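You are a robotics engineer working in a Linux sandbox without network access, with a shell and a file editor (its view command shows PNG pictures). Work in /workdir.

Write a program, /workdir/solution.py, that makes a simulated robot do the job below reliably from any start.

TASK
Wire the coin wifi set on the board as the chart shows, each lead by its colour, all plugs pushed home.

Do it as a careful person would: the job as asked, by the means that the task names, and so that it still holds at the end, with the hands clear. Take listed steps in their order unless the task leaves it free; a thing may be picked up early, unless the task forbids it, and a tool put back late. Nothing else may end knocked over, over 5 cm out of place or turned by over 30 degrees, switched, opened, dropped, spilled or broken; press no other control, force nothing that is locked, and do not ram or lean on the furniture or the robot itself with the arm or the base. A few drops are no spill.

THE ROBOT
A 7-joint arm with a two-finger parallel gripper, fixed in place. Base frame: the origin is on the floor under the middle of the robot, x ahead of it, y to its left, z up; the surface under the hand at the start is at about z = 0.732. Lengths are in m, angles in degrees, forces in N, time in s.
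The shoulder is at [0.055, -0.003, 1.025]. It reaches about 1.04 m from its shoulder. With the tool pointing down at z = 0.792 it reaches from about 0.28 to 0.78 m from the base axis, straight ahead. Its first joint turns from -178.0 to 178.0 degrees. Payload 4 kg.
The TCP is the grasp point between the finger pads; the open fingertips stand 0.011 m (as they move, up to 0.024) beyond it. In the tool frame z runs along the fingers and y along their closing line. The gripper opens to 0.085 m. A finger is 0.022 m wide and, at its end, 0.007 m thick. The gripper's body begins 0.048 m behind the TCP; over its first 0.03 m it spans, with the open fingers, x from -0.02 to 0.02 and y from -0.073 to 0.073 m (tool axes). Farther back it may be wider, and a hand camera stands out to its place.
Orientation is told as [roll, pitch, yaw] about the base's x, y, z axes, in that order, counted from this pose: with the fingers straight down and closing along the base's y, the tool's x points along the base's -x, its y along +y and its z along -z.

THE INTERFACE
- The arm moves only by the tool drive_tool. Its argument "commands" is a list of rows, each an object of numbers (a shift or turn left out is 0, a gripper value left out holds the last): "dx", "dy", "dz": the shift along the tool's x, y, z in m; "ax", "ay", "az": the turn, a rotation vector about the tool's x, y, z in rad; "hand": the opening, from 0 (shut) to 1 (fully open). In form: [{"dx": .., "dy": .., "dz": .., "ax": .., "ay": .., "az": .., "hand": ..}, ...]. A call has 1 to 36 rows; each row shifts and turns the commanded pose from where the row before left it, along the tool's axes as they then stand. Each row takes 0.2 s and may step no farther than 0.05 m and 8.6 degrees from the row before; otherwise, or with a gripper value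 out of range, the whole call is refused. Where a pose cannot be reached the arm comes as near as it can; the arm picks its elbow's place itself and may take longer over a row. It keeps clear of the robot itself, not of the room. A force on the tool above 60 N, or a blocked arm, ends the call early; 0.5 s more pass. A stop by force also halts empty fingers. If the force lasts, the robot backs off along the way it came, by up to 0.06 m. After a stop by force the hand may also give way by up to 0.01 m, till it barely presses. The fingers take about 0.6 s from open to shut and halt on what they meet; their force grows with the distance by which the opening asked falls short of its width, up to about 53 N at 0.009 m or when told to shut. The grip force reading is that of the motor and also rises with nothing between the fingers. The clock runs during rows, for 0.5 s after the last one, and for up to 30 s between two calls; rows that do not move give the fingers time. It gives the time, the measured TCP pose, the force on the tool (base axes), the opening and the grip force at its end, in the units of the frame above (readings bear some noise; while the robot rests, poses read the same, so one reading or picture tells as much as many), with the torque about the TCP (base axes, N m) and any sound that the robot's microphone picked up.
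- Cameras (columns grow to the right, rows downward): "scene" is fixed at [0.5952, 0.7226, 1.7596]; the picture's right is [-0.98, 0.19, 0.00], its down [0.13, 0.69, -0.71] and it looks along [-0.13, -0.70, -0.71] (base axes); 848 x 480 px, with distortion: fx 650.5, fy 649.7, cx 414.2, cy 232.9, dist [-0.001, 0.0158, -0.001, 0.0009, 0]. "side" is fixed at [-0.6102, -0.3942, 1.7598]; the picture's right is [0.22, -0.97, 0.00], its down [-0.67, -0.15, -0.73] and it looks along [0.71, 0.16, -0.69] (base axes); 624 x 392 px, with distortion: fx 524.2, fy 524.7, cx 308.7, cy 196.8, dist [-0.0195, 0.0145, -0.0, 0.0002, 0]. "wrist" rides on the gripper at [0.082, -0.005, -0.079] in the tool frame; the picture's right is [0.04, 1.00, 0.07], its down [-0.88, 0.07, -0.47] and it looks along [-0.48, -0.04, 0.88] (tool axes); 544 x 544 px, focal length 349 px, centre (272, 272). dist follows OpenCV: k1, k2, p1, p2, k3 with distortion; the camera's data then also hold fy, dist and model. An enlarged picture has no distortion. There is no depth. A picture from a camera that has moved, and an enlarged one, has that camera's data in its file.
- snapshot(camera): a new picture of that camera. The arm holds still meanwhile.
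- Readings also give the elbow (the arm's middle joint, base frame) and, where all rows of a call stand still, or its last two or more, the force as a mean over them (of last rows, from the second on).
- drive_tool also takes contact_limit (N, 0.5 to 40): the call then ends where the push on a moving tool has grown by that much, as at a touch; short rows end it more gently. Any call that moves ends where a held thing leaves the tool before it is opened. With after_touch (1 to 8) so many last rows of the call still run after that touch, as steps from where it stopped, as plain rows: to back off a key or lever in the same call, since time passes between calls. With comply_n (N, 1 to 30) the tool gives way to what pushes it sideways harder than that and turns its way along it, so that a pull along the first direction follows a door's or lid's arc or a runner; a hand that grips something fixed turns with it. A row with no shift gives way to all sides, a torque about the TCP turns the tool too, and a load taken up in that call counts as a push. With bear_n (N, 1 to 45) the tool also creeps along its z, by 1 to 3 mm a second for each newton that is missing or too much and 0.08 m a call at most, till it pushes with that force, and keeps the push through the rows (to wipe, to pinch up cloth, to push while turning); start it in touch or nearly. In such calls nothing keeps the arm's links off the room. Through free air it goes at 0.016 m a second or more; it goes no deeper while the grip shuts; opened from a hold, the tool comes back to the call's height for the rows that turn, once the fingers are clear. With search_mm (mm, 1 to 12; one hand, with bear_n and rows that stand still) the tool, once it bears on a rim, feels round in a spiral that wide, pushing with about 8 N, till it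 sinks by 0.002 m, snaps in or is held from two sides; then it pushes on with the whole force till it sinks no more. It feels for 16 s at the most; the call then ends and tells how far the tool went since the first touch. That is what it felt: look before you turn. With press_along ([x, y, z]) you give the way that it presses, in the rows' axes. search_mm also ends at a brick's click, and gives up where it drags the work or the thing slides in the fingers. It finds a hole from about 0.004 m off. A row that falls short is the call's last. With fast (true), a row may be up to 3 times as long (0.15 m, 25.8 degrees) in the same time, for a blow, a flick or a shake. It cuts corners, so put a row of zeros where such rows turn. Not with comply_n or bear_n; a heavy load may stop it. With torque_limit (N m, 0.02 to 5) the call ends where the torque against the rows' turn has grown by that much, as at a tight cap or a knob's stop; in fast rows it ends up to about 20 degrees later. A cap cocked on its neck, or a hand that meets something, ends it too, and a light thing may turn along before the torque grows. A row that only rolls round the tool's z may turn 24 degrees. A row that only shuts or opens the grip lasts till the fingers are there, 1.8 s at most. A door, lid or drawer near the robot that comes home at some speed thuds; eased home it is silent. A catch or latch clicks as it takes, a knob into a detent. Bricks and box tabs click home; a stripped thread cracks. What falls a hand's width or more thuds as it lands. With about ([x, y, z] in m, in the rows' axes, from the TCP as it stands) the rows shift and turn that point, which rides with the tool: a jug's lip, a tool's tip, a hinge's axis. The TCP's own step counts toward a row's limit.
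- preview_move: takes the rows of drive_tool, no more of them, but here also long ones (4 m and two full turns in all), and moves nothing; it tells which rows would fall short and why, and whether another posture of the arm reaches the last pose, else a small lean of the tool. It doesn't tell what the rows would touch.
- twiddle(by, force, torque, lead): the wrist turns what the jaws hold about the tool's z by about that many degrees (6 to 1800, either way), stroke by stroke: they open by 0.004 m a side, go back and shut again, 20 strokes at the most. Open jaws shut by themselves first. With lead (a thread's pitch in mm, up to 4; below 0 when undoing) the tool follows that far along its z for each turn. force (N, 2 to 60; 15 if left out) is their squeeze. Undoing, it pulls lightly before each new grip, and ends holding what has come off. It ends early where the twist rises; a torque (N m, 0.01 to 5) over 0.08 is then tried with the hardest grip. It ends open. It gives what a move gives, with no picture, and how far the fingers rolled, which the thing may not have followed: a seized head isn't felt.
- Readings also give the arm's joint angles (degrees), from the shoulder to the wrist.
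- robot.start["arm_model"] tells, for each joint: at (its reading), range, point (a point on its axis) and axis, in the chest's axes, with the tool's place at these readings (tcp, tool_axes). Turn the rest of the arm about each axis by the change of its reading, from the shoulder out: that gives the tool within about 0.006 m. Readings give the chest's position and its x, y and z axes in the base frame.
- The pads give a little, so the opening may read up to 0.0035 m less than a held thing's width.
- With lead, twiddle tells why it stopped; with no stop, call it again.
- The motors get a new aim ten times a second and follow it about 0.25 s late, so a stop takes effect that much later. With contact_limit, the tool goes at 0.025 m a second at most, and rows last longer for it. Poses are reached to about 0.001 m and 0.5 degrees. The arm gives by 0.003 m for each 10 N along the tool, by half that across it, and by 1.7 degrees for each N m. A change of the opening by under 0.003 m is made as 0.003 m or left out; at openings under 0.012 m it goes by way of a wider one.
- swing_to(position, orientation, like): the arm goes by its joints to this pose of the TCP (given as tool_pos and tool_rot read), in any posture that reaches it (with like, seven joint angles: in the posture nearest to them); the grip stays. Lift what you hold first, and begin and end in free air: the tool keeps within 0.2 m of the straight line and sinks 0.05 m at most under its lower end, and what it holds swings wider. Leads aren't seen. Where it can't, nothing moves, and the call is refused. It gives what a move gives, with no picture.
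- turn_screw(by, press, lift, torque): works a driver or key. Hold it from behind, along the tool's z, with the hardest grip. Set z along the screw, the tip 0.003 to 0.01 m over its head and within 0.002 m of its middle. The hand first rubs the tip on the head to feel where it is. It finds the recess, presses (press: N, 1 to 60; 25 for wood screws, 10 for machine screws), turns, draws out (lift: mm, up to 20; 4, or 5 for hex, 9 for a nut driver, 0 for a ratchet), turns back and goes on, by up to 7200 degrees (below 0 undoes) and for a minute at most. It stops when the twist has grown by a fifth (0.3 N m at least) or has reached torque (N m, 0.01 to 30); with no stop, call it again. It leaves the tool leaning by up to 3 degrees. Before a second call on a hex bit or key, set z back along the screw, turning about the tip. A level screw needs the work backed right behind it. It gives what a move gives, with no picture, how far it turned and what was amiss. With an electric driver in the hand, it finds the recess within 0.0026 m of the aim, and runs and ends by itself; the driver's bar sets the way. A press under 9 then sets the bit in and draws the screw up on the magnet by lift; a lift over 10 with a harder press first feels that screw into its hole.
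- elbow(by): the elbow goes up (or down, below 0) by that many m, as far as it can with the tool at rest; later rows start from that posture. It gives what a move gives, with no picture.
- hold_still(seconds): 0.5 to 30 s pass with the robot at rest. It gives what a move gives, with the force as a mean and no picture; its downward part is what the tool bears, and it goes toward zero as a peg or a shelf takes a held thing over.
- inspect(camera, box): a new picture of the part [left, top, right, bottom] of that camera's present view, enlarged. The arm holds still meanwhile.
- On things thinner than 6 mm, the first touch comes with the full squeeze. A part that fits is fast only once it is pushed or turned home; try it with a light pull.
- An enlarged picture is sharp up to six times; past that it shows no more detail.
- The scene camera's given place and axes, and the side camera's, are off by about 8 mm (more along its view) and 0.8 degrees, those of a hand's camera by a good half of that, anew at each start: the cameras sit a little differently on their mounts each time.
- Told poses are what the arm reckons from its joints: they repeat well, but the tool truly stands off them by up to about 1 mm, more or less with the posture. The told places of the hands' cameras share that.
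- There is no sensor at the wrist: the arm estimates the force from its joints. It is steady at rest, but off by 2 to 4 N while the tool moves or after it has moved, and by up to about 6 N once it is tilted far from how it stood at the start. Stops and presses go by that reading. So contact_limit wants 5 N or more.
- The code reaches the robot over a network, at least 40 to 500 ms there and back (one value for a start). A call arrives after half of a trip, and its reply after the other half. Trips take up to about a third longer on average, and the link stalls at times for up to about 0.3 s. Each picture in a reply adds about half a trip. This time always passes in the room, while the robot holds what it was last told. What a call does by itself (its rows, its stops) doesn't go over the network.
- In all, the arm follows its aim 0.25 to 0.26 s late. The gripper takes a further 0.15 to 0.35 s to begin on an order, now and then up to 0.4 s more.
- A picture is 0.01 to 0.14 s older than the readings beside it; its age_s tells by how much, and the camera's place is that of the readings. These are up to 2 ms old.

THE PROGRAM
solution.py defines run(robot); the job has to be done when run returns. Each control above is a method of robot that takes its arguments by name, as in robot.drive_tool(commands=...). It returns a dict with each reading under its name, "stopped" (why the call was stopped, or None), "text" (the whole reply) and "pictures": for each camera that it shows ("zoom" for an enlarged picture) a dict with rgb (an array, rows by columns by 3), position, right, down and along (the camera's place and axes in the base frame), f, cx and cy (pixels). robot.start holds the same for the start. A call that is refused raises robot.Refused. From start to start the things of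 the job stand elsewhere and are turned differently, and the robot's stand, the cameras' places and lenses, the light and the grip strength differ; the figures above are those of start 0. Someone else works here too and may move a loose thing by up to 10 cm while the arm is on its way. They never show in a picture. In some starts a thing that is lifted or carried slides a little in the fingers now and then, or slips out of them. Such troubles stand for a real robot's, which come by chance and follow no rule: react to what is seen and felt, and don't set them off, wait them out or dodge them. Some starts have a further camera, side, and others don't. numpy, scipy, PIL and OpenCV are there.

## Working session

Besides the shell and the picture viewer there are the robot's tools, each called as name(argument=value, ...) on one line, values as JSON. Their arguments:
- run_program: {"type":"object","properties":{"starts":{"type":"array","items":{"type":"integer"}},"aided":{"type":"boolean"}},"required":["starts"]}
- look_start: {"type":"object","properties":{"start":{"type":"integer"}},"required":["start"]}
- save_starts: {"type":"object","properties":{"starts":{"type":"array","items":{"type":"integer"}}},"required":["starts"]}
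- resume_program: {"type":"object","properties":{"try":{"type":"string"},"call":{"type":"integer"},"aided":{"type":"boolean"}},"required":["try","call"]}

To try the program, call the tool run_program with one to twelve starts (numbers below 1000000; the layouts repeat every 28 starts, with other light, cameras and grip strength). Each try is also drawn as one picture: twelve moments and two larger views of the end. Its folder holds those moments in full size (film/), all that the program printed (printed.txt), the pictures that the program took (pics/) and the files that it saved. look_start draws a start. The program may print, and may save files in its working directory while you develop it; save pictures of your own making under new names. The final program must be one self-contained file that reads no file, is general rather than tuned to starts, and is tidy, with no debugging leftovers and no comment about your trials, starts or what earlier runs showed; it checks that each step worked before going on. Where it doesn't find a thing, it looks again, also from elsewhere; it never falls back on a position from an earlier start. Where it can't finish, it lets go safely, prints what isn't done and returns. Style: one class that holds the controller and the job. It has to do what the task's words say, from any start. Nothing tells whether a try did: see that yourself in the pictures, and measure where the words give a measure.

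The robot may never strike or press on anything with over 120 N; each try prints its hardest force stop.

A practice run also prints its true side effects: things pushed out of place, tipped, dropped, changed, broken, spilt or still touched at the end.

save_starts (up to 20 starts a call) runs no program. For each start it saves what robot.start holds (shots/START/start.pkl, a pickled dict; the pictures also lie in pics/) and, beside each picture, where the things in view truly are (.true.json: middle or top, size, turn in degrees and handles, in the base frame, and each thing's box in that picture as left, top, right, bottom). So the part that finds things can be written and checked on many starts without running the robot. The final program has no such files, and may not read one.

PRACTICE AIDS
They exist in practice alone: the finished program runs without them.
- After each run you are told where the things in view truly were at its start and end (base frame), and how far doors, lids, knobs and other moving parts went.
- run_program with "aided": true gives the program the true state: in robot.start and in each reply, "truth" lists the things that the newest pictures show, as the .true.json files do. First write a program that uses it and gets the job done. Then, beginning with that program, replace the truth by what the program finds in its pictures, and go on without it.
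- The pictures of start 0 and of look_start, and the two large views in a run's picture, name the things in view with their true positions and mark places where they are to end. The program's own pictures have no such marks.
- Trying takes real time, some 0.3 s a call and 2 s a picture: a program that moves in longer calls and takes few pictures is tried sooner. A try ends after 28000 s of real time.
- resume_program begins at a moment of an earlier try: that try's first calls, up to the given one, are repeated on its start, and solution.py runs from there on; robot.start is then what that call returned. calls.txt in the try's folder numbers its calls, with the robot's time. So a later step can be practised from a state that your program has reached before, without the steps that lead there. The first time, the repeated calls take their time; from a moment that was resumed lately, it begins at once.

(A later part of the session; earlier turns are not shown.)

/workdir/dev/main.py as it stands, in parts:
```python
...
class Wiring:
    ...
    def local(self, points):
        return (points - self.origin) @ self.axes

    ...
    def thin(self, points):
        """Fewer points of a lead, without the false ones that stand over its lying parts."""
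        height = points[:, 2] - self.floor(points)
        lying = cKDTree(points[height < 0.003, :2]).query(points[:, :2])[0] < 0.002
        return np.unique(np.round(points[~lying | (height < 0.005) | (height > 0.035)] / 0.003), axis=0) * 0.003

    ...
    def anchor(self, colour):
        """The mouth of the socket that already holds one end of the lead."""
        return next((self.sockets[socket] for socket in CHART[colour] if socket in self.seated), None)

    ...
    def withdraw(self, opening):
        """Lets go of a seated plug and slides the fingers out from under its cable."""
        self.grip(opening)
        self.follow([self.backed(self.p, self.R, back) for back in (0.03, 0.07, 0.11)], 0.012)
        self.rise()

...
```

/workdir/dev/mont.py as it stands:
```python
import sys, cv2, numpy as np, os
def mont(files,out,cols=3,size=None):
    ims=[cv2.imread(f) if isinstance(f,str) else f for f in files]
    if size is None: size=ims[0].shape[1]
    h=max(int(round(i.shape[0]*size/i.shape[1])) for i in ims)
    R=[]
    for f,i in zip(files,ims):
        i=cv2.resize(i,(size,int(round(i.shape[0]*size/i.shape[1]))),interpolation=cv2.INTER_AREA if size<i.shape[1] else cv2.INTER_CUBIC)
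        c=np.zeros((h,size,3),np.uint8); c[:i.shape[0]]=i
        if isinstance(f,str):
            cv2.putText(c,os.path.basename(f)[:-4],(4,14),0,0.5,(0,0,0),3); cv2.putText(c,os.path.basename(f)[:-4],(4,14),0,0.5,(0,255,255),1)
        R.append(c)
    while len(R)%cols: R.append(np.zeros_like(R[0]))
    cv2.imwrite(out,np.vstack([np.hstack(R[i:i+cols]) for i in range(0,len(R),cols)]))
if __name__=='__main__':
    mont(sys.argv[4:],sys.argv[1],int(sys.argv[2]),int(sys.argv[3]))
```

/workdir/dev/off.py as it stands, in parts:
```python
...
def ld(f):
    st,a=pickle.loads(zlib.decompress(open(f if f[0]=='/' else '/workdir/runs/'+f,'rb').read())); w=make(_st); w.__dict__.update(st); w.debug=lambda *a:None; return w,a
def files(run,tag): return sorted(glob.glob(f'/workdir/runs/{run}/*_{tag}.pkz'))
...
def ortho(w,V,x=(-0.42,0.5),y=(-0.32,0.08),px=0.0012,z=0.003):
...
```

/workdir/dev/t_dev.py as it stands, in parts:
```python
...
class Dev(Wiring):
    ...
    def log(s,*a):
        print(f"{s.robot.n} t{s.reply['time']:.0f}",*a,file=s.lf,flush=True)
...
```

View /workdir/pics/a.png

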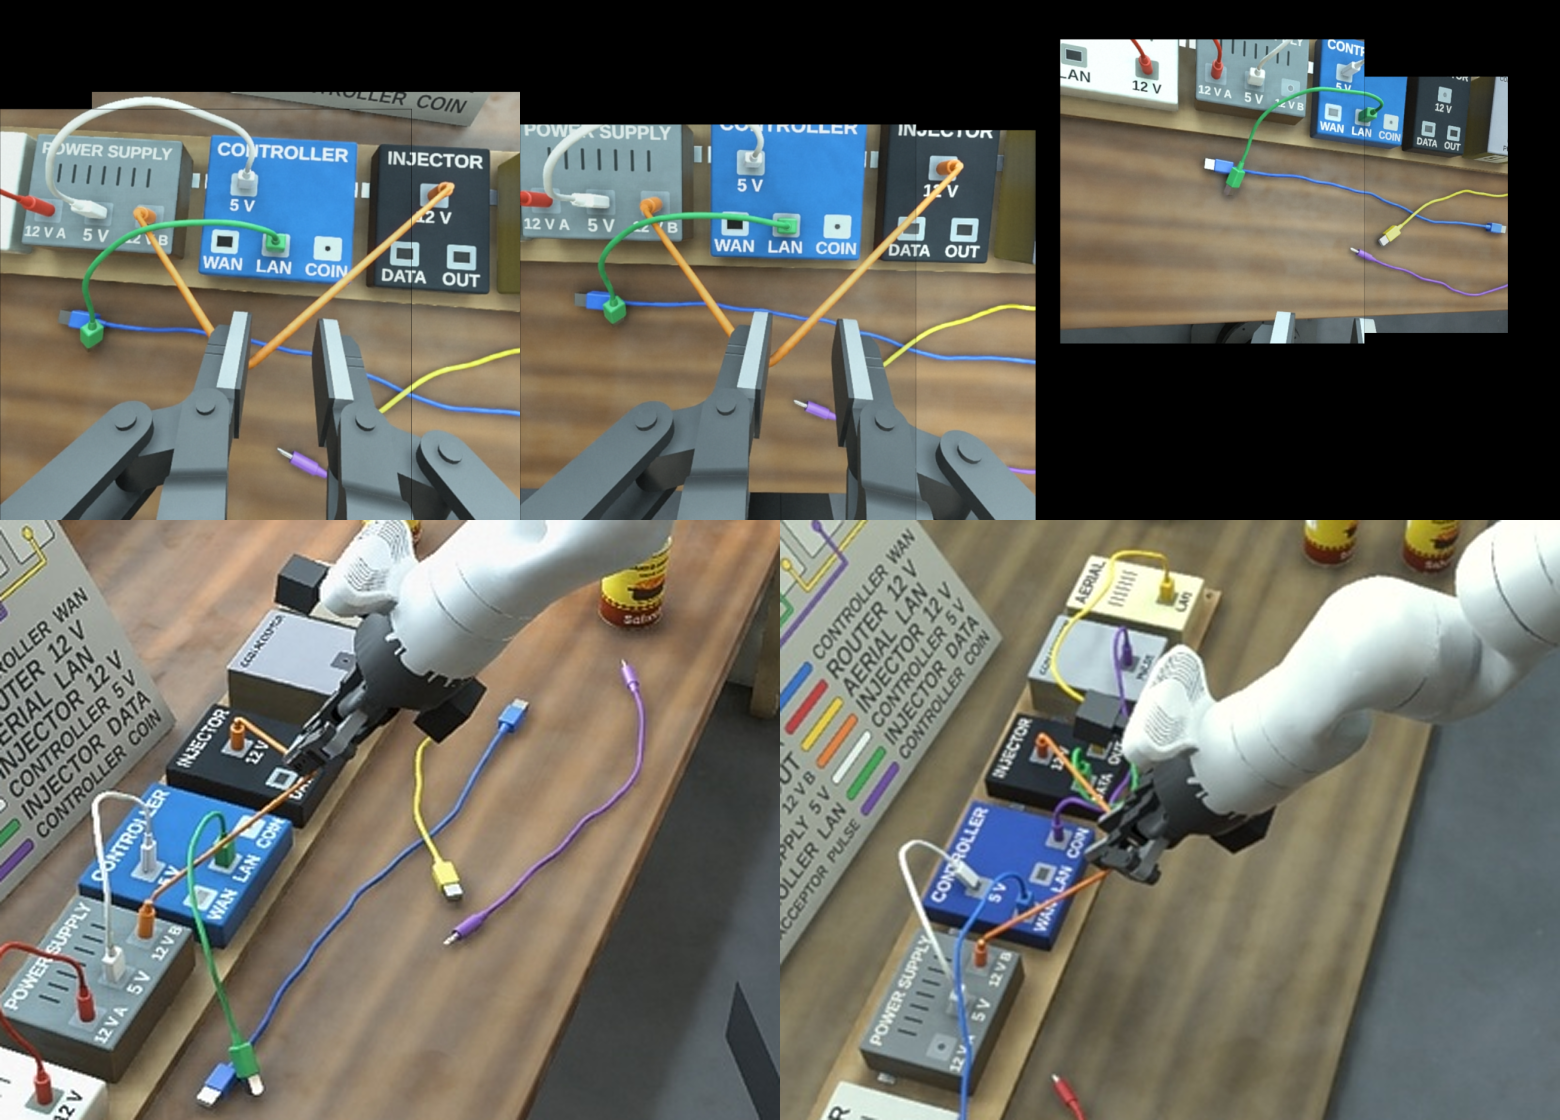

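```bash
cd /workdir; grep -h " pinch " runs/009*/log.txt | awk '{printf "%s ", $7}'; echo; ./lg 009_start12 85 115 160 | grep -E "plan|grip|hand|measure"; ./lg 009_start5 870 913 160 | grep -E "plan|grip|hand|measure"; ./lg 009_start15 268 322 160 | grep -E "plan|grip|hand|measure"; ./lg 009_start1 278 344 160 | grep -E "plan|grip|hand|measure"; l(){ ls runs/$1/*_{pre,hand,seated}.jpg | sort | awk -v a=$2 -v b=$3 -F/ '{k=substr($3,1,4)+0; if(k>=a&&k<=b) print}'; }; python3 dev/mont.py pics/a.png 4 380 $(l 009_start12 85 116) $(l 009_start15 268 324) $(l 009_start1 278 346) $(l 009_start5 870 913)
```

```text
1.6 12.4 1.9 1.1 1.6 1.6 2.4 0.0 0.0 2.0 2.4 1.5 2.8 2.4 2.8 0.0 0.0 0.0 2.0 1.3 2.0 0.0 0.0 0.0 5.8 5.1 0.0 2.9 2.9 0.0 5.8 0.0 1.3 0.5 0.0 0.0 0.0 2.4 2.4 2.8 0.0 0.0 0.0 0.0 0.0 0.0 6.0 6.0 2.4 0.0 0.0 0.0 0.0 0.0 0.0 0.7 1.1 0.4 0.0 0.0 0.0 2.2 2.8 1.6 1.6 5.6 1.6 0.0 5.2 0.0 1.6 2.4 1.6 
87 measure white usb-a [157.1 -183.2 4.3] yaw -169 pitch -4 roll -4 fit 0.59 TRUE err [0.4 -0 -1.7] yaw 0.1 tilt -0.6 (87) [9.6, 1.2]
88 plan supply 5V 24 cost 0.92 slant 50 clutter 0.7 open 25 room 1.5 edge False rolls [-52.9 -14.7] swerve 0 cam B yz 0.00
100 grip w 16.3 gap 15.7 dp [-0.4 -0.2 0.2] [-1.6 -0.9 2.3]
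101 hand 0.41 w 16.3 [0.1 -0.1 0.5] [-0 0.1 -0 ] TRUE err [-1.1 0 -0.8] yaw 2.2 tilt -4.0 (90) [-45 58 19 88 -36 74 -11.] [-1.6 -0.9 2.3]
105 hand 0.25 w 16.0 [0.1 0.2 0.1] [-0 0 0.] TRUE err [-2.4 0.5 -0.8] yaw -3.6 tilt -4.9 (5) [-19 53 -44 133 -43 -66 35.] [-0.9 0.1 0.7]
890 measure purple jack [274.3 -123.5 6.1] yaw -40 pitch -8 roll 5 fit 0.68 [0.1]
891 plan coin PULSE 74 cost 2.54 slant 60 clutter 2.1 open 19 room 2.5 edge False rolls [76.7 49.2] swerve 25 cam B yz 0.08
906 grip w 9.6 gap 9.8 dp [-0.4 -0 -0.3] [1.8 0.7 2.4]
907 hand 0.23 w 9.6 [0 -0.2 -0 ] [-0 -0.1 0 ] [-70 64 3 56 21 66 57.] [1.8 0.7 2.4]
912 hand 0.19 w 9.6 [0 -0.4 0 ] [-0 -0.6 0 ] [-105 60 -13 82 -75 48 132.] [-0.1 -2.5 -1.4]
297 measure orange barrel [9.2 -247.3 6.5] yaw -66 pitch -0 roll 11 fit 0.85 TRUE err [1.2 0.3 1.7] yaw -0.5 tilt -0.2 (90) [1.2, 0.7]
298 plan supply 12VB 290 cost 0.37 slant 55 clutter 0.1 open 20 room 2.0 edge False rolls [11.2 -43.8] swerve -25 cam B yz 0.00
308 grip w 10.7 gap 11.0 dp [-0.3 -0.6 -0.6] [2.3 1.6 -0.1]
309 hand 0.54 w 10.7 [-0.1 0 -0.5] [0 -0.1 0 ] TRUE err [1.1 -0.4 1.2] yaw -0.6 tilt -0.2 (90) [-13 58 8 81 -1 75 10.] [2.3 1.6 -0.1]
312 hand 0.51 w 10.7 [-0.1 -0.1 -0.4] [0 -0.2 0 ] TRUE err [0.6 0.6 1 ] yaw 7.5 tilt -0.7 (1) [44 67 60 105 2 6 -79.] [-0.2 -0.4 4.9]
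307 measure orange barrel [18.1 -213.6 5.8] yaw -10 pitch 0 roll -8 fit 0.77 TRUE err [-0.7 0.3 0.9] yaw 0.0 tilt 0.2 (90) [0.9, 1.2]
308 plan supply 12VB 112 cost 0.44 slant 55 clutter 0.0 open 20 room 1.5 edge False rolls [93 23.7] swerve 25 cam B yz 0.00
324 grip w 10.4 gap 10.6 dp [-0.5 -0.6 -0.8] [2.6 -0.2 2.5]
325 hand 0.52 w 10.4 [-0.1 -0.1 -0.6] [-0 0.4 0 ] TRUE err [-1.1 0.3 0.2] yaw 0.0 tilt -0.4 (90) [-17 48 6 113 44 42 29.] [2.6 -0.2 2.5]
328 hand 0.58 w 10.4 [-0 -0.4 -0.4] [-0 0.5 -0 ] TRUE err [-1.1 -0.4 -0.3] yaw -173.7 tilt -0.5 (1) [-74 53 -34 128 26 -36 27.] [2 -1.2 0.2]
```

View /workdir/pics/a.png

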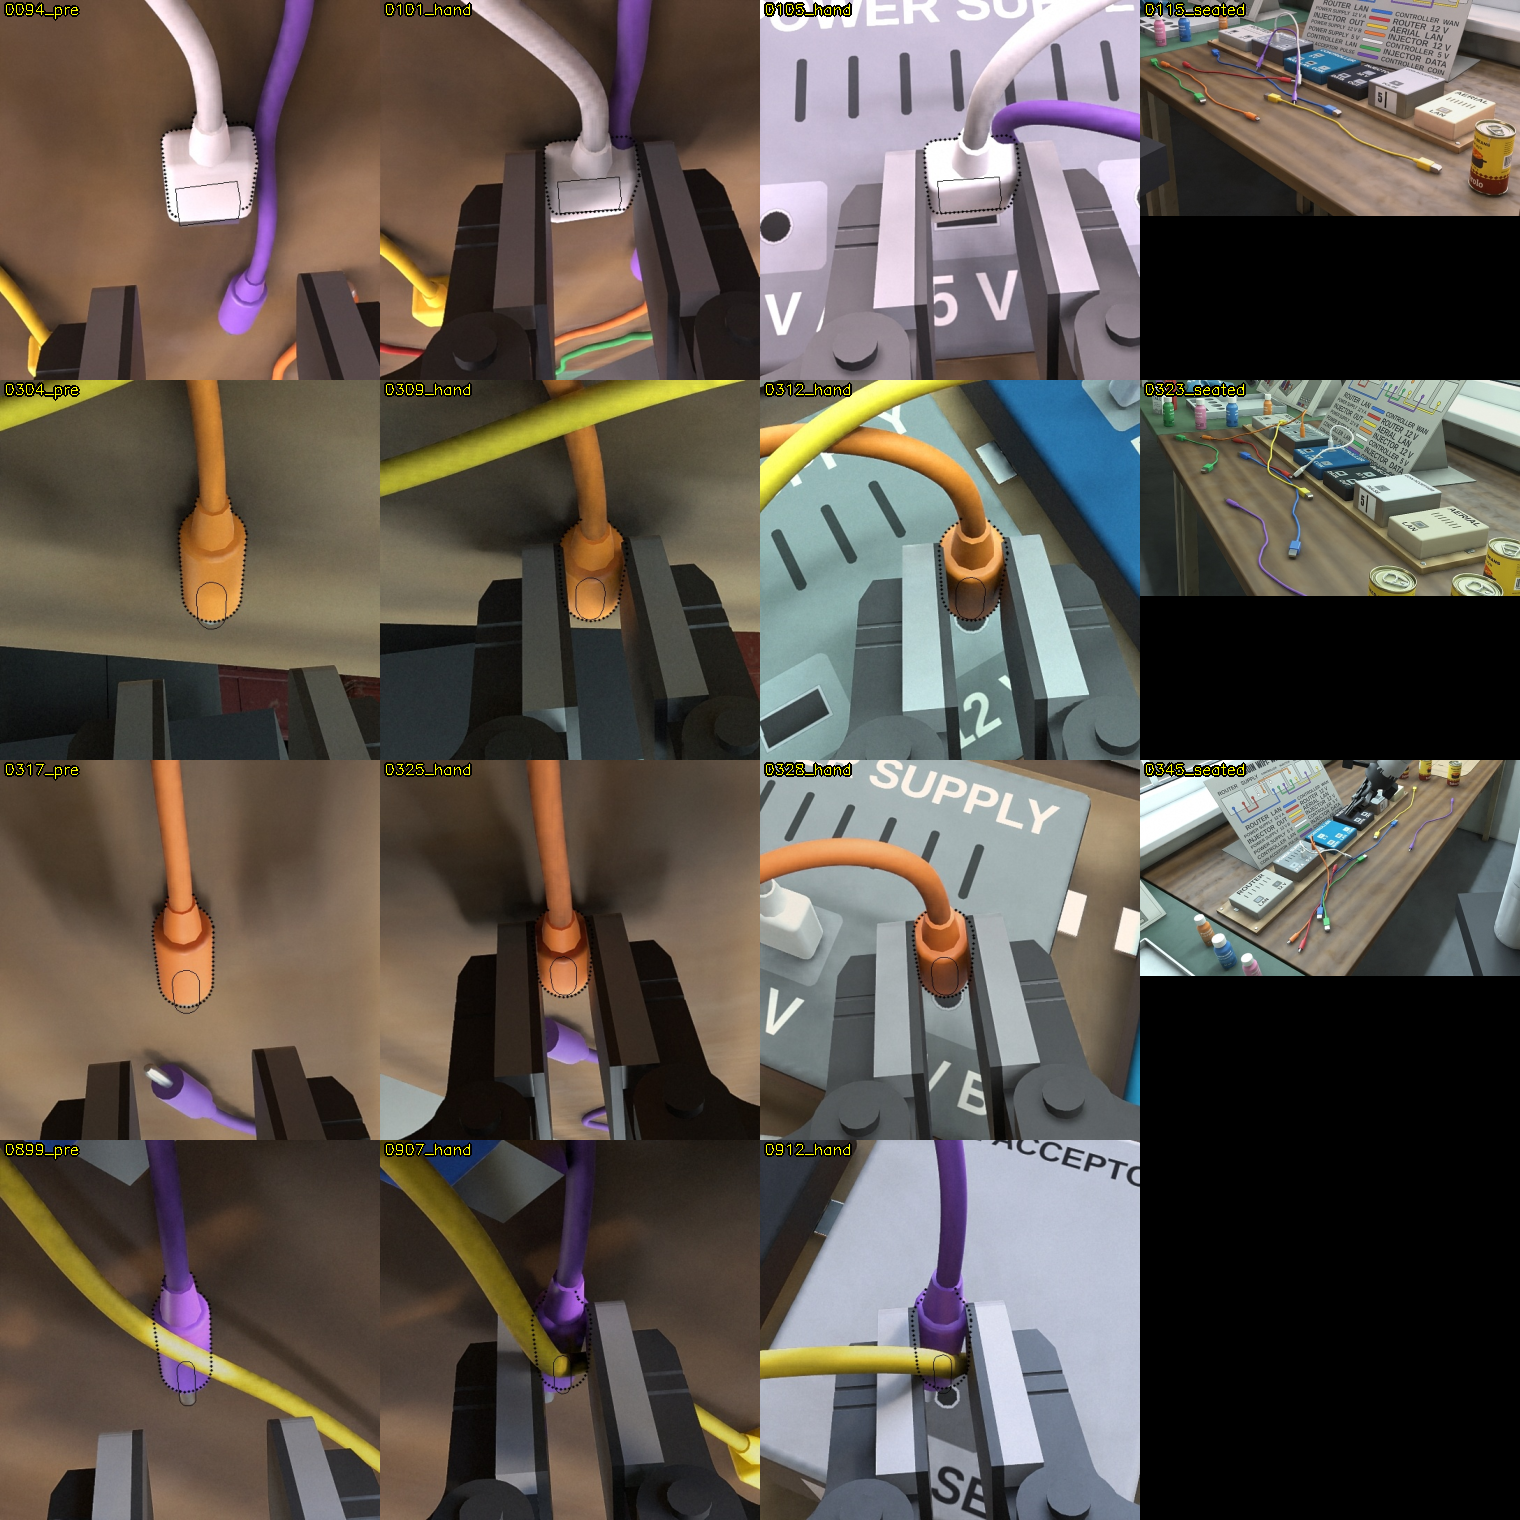

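```bash
cd /workdir
ls runs/009_start1 | head -20; grep -h "side effect\|Side\|torn\|spoil" runs/009_*/printed.txt | head; cat runs/009_start1/printed.txt | tail -5 | cut -c1-600
```

```text
0050_state.pkz
0078_survey.jpg
0078_survey.pkz
0088_measure.jpg
0088_measure.pkz
0091_plan.pkz
0100_pre.jpg
0106_hand.jpg
0106_hand.pkz
0111_hand.jpg
0111_hand.pkz
0139_state.pkz
0140_setback.jpg
0153_survey.jpg
0153_survey.pkz
0162_measure.jpg
0162_measure.pkz
0163_plan.pkz
0172_pre.jpg
0181_state.pkz
seated 7 pops 0
```

```bash
cd /workdir; cat > dev/o_slip.py <<'E'
import re,glob,sys,numpy as np
num=r'-?\d+\.?\d*'
for f in sorted(glob.glob(f'runs/{sys.argv[1]}/log.txt')):
    prev=None;n=0
    for l in open(f):
        t=l.split()
        if len(t)<3: continue
        if t[2]=='grip': prev=None
        if t[2]=='hand':
            v=[float(x) for x in re.findall(num,l.split('hand')[1])]
            T=np.array(v[8:13]) if 'TRUE' in l else None
            if prev is not None:
                n+=1
                d=np.array(v[2:8])-np.array(prev[0][2:8])
                big=T is not None and prev[1] is not None and (abs(T[:3]-prev[1][:3]).max()>2 or abs(T[4])>3)
                if big or abs(d[:3]).max()>1 or abs(d[3:]).max()>2.5 or abs(v[1]-prev[0][1])>0.7: print(f[5:-8],t[0],'fit',prev[0][0],v[0],'w',prev[0][1],v[1],'seen',d.round(1),'T',None if T is None or prev[1] is None else (prev[1][[0,1,2,4]],T[[0,1,2,4]]))
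            prev=(v,T)
    print(f[5:-8],n,end='; ')
E
python3 dev/o_slip.py '009*'; echo; for a in "009_start12 405 415" "009_start20 275 289" "009_start12 1420 1431" "009_start5 1699 1709"; do ./lg $a 150 | grep -E "measure|pre"; done
```

```text
009_start0 214 fit 0.17 0.15 w 10.0 9.7 seen [ 0.  -0.   0.2  0.   0.  -0.1] T (array([-4.3,  3.6,  0.7, -2.6]), array([-4.3,  4. ,  0.7, -4.7]))
009_start0 15; 009_start1 1887 fit 0.41 0.36 w 10.4 10.4 seen [-0.1  0.  -0.4 -0.   0.7 -0. ] T (array([ 0.2,  0.1, -0.4,  0.7]), array([  1.8,  -0.6,  -3.9, -19.4]))
009_start1 1996 fit 0.51 0.39 w 10.4 10.4 seen [-0.1  0.1 -0.7 -0.  -0.4  0. ] T (array([ 0.4, -0.3,  0.2, -0.4]), array([  0.8,  -0.5,  -2.1, -18.9]))
009_start1 18; 009_start12 105 fit 0.41 0.25 w 16.3 16.0 seen [ 0.   0.3 -0.4  0.  -0.1  0. ] T (array([-1.1,  0. , -0.8, -4. ]), array([-2.4,  0.5, -0.8, -4.9]))
009_start12 981 fit 0.68 0.72 w 15.4 15.4 seen [-0.2  0.2 -0.2  0.  -0.3  0. ] T (array([ 0.2, -0.7, -0.4, -0.5]), array([-1.9,  0.4, -0.4, -0.5]))
009_start12 15; 009_start15 478 fit 0.3 0.31 w 10.7 10.7 seen [ 0.1  0.2  0.3  0.   0.7 -0. ] T (array([1.6, 0.2, 1.1, 1.4]), array([ 1. ,  0.3,  3. , -9.5]))
009_start15 1026 fit 0.68 0.57 w 14.7 14.7 seen [ 0.1  0.3  0.5  0.  -0.8  0. ] T (array([-0.6, -0.5,  0. ,  0.1]), array([-0.4, -0.2,  1.2, -3.9]))
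009_start15 17; 009_start20 112 fit 0.56 0.18 w 11.6 11.6 seen [-0.1  0.4 -0.5  0.   0.6  0. ] T (array([ 0.8, -1.1,  0.4,  0.8]), array([-0.2,  0.6, -0.8, -3.8]))
009_start20 209 fit 0.53 0.19 w 15.2 14.8 seen [ 0.3  0.4  0.3 -0.   0.7  0. ] T (array([ 0.4, -0.1,  0.8, -1.1]), array([-0. ,  0.6,  1.4, -3.5]))
009_start20 13; 009_start3 14; 009_start4 13; 009_start5 9; 
405 measure red barrel [-54.4 -75.1 15.9] yaw -55 pitch -47 roll 0 fit 0.73 TRUE err [0.5 -0.1 0 ] yaw -1.8 tilt 0.1 (43) [0.4]
414 pre 0.21 [0 0.5 0.2] [31 41.1 34.1 124.9 43.8 0.6 -49.7]
278 measure white usb-c [-39 -150.2 5.7] yaw 159 pitch -83 roll -7 fit 0.35 [1.3]
288 pre 0.22 [0 0.3 0.1] [-25.7 51.4 9.1 84.8 20.9 49.5 -120.5]
1422 measure green rj45 [107.7 -172.4 9.3] yaw -67 pitch -7 roll -20 fit 0.87 [0.0]
1430 pre 0.09 [0 0.1 0 ] [4.1 65.6 41.7 77.7 -12.5 82.6 -135.8]
1701 measure green rj45 [-166.4 -98.1 19.5] yaw -78 pitch -41 roll 19 fit 0.81 [2.0]
1708 pre 0.25 [0 -0.4 -0.1] [-34 59.6 15.9 55.7 -13.3 76.1 7.3]
```

```bash
cd /workdir/runs; python3 ../dev/mont.py ../pics/a.png 4 380 009_start1/1887_hand.jpg 009_start1/1996_hand.jpg 009_start15/0478_hand.jpg 009_start15/1026_hand.jpg 009_start0/0214_hand.jpg 009_start12/0414_pre.jpg 009_start12/1430_pre.jpg 009_start5/1708_pre.jpg
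```

```text
(no output)
```

View /workdir/pics/a.png

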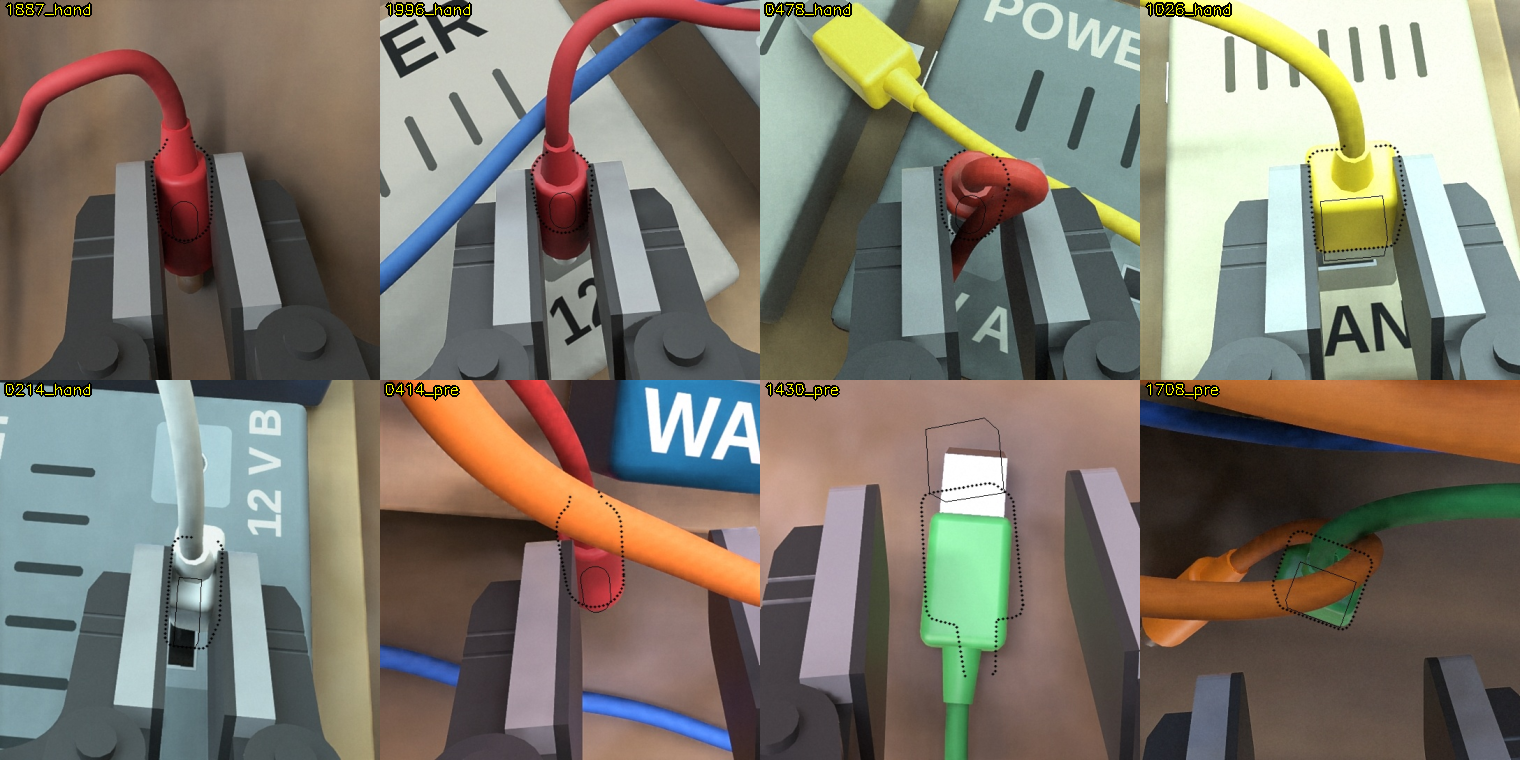

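```bash
cd /workdir; for r in runs/009*; do awk -v r=${r#runs/009_start} '$3=="pinch"{l=$0} $3=="SETBACK"&&l{gsub(/ +/," ",l); gsub(/\[ /,"[",l); gsub(/\.[0-9]? /," ",l); print r, substr($4,1,2), l; l=""}' $r/log.txt; done | sed -E 's/ t[0-9]+ pinch//; s/\.[0-9]? ?\]/]/g; s/cost /c/; s/goal.*//' | awk '$6==0' | cut -d' ' -f1-4,7- | paste - - | column -t -s$'\t'
```

```text
bash: column: command not found
```

```bash
cd /workdir; for r in runs/009*; do awk -v r=${r#runs/009_start} '$3=="pinch"{l=$0} $3=="SETBACK"&&l{gsub(/ +/," ",l); gsub(/\[ /,"[",l); gsub(/\.[0-9]? /," ",l); print r, substr($4,1,2), l; l=""}' $r/log.txt; done | sed -E 's/ t[0-9]+ pinch//; s/\.[0-9]? ?\]/]/g; s/cost /c/; s/goal.*//' | awk '$6==0' | cut -d' ' -f1-4,7- | paste - -
cat > dev/o_tr.py <<'E'
from off import *
ims=[]
for a in sys.argv[1:]:
    r,n,c=a.split(':'); f=[f for f in files(r,'survey') if int(f.split('/')[-1][:4])<=int(n)][-1]; w,(V,L,P)=ld(f)
    an=w.anchor(c); x0=w.local(an)[0] if an is not None else 0; px=0.001
    top=ortho(w,V,(x0-0.25,x0+0.25),(-0.25,0.1),px,0.02); side=np.full((160,top.shape[1],3),50,np.uint8); t2=top.copy()
    q=w.local(w.thin(L[c]))
    for x,y,z in q:
        col=cv2.applyColorMap(np.uint8([[min(255,z*1700)]]),cv2.COLORMAP_JET)[0,0].tolist()
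        cv2.circle(t2,(int((x-x0+.25)/px),int((.1-y)/px)),1,col,-1); cv2.circle(side,(int((x-x0+.25)/px),int(159-z/px)),1,col,-1)
    cv2.putText(side,a,(5,15),0,0.5,(0,255,255)); ims.append(np.vstack([t2,side])[:510,:500])
while len(ims)%3: ims.append(0*ims[0])
cv2.imwrite('/workdir/pics/a.png',np.vstack([np.hstack(ims[i:i+3]) for i in range(0,len(ims),3)]))
E
```

```text
1 gr 838 c0 [92 -77 18] span 0.033 	1 gr 910 c0 [82 -77 27 ] span 0.045 
1 wh 1738 c-1 [159 -15 142 ] span 0.315 	1 wh 1775 c-0 [118 -68 97] span 0.27 
1 wh 1812 c-1 [127 -72 108 ] span 0.281 	12 wh 147 c-1 [146 -48 54] span 0.29 
12 wh 184 c-0 [134 -49 42] span 0.278 	12 wh 221 c-1 [153 -45 42] span 0.297 
12 bl 1138 c5 [18 -94 3] span 0.028 	12 wh 1321 c-0 [88 -34 129] span 0.244 
15 wh 264 c0 [-10 -49 41] span 0.044 	15 wh 1301 c4 [17 19 52] span 0.114 
15 wh 1336 c1 [-4 11 89] span 0.057 	15 wh 1372 c1 [-26 2 100] span 0.072 
20 wh 253 c-1 [152 -45 40] span 0.296 	20 bl 1072 c5 [-74 -64 111] span 0.166 
20 bl 1108 c4 [-29 -57 123] span 0.146 	20 bl 1144 c4 [-45 -55 117] span 0.151 
20 wh 1180 c2 [-89 -61 103] span 0.09 	20 wh 1247 c0 [92 -46 40] span 0.236 
20 wh 1300 c-0 [118 -43 77] span 0.264 	20 bl 1438 c4 [-52 -59 98] span 0.151 
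20 bl 1474 c5 [-20 -57 132] span 0.155 	20 bl 1509 c6 [-52 -59 98] span 0.151 
4 wh 226 c-4 [299 -191 7] span 0.477 	4 re 478 c3 [-208 -21 129] span 0.085 
4 re 530 c4 [-206 -19 127] span 0.083 	4 re 573 c4 [-187 -15 101] span 0.053 
4 ye 1007 c3 [178 -79 54] span 0.117 	4 wh 1239 c-1 [144 -52 117] span 0.298 
4 wh 1289 c-0 [146 -53 114] span 0.298 	4 wh 1341 c-1 [-410 -122 147] span 0.305 
5 or 1436 c2 [-62 -123 2] span 0.021 	5 or 1507 c0 [-3 -162 2] span 0.017 
```

```bash
cd /workdir; python3 dev/o_tr.py 009_start1:838:green 009_start12:147:white 009_start20:1072:blue 009_start4:478:red 009_start15:264:white 009_start4:226:white
```

```text
(no output)
```

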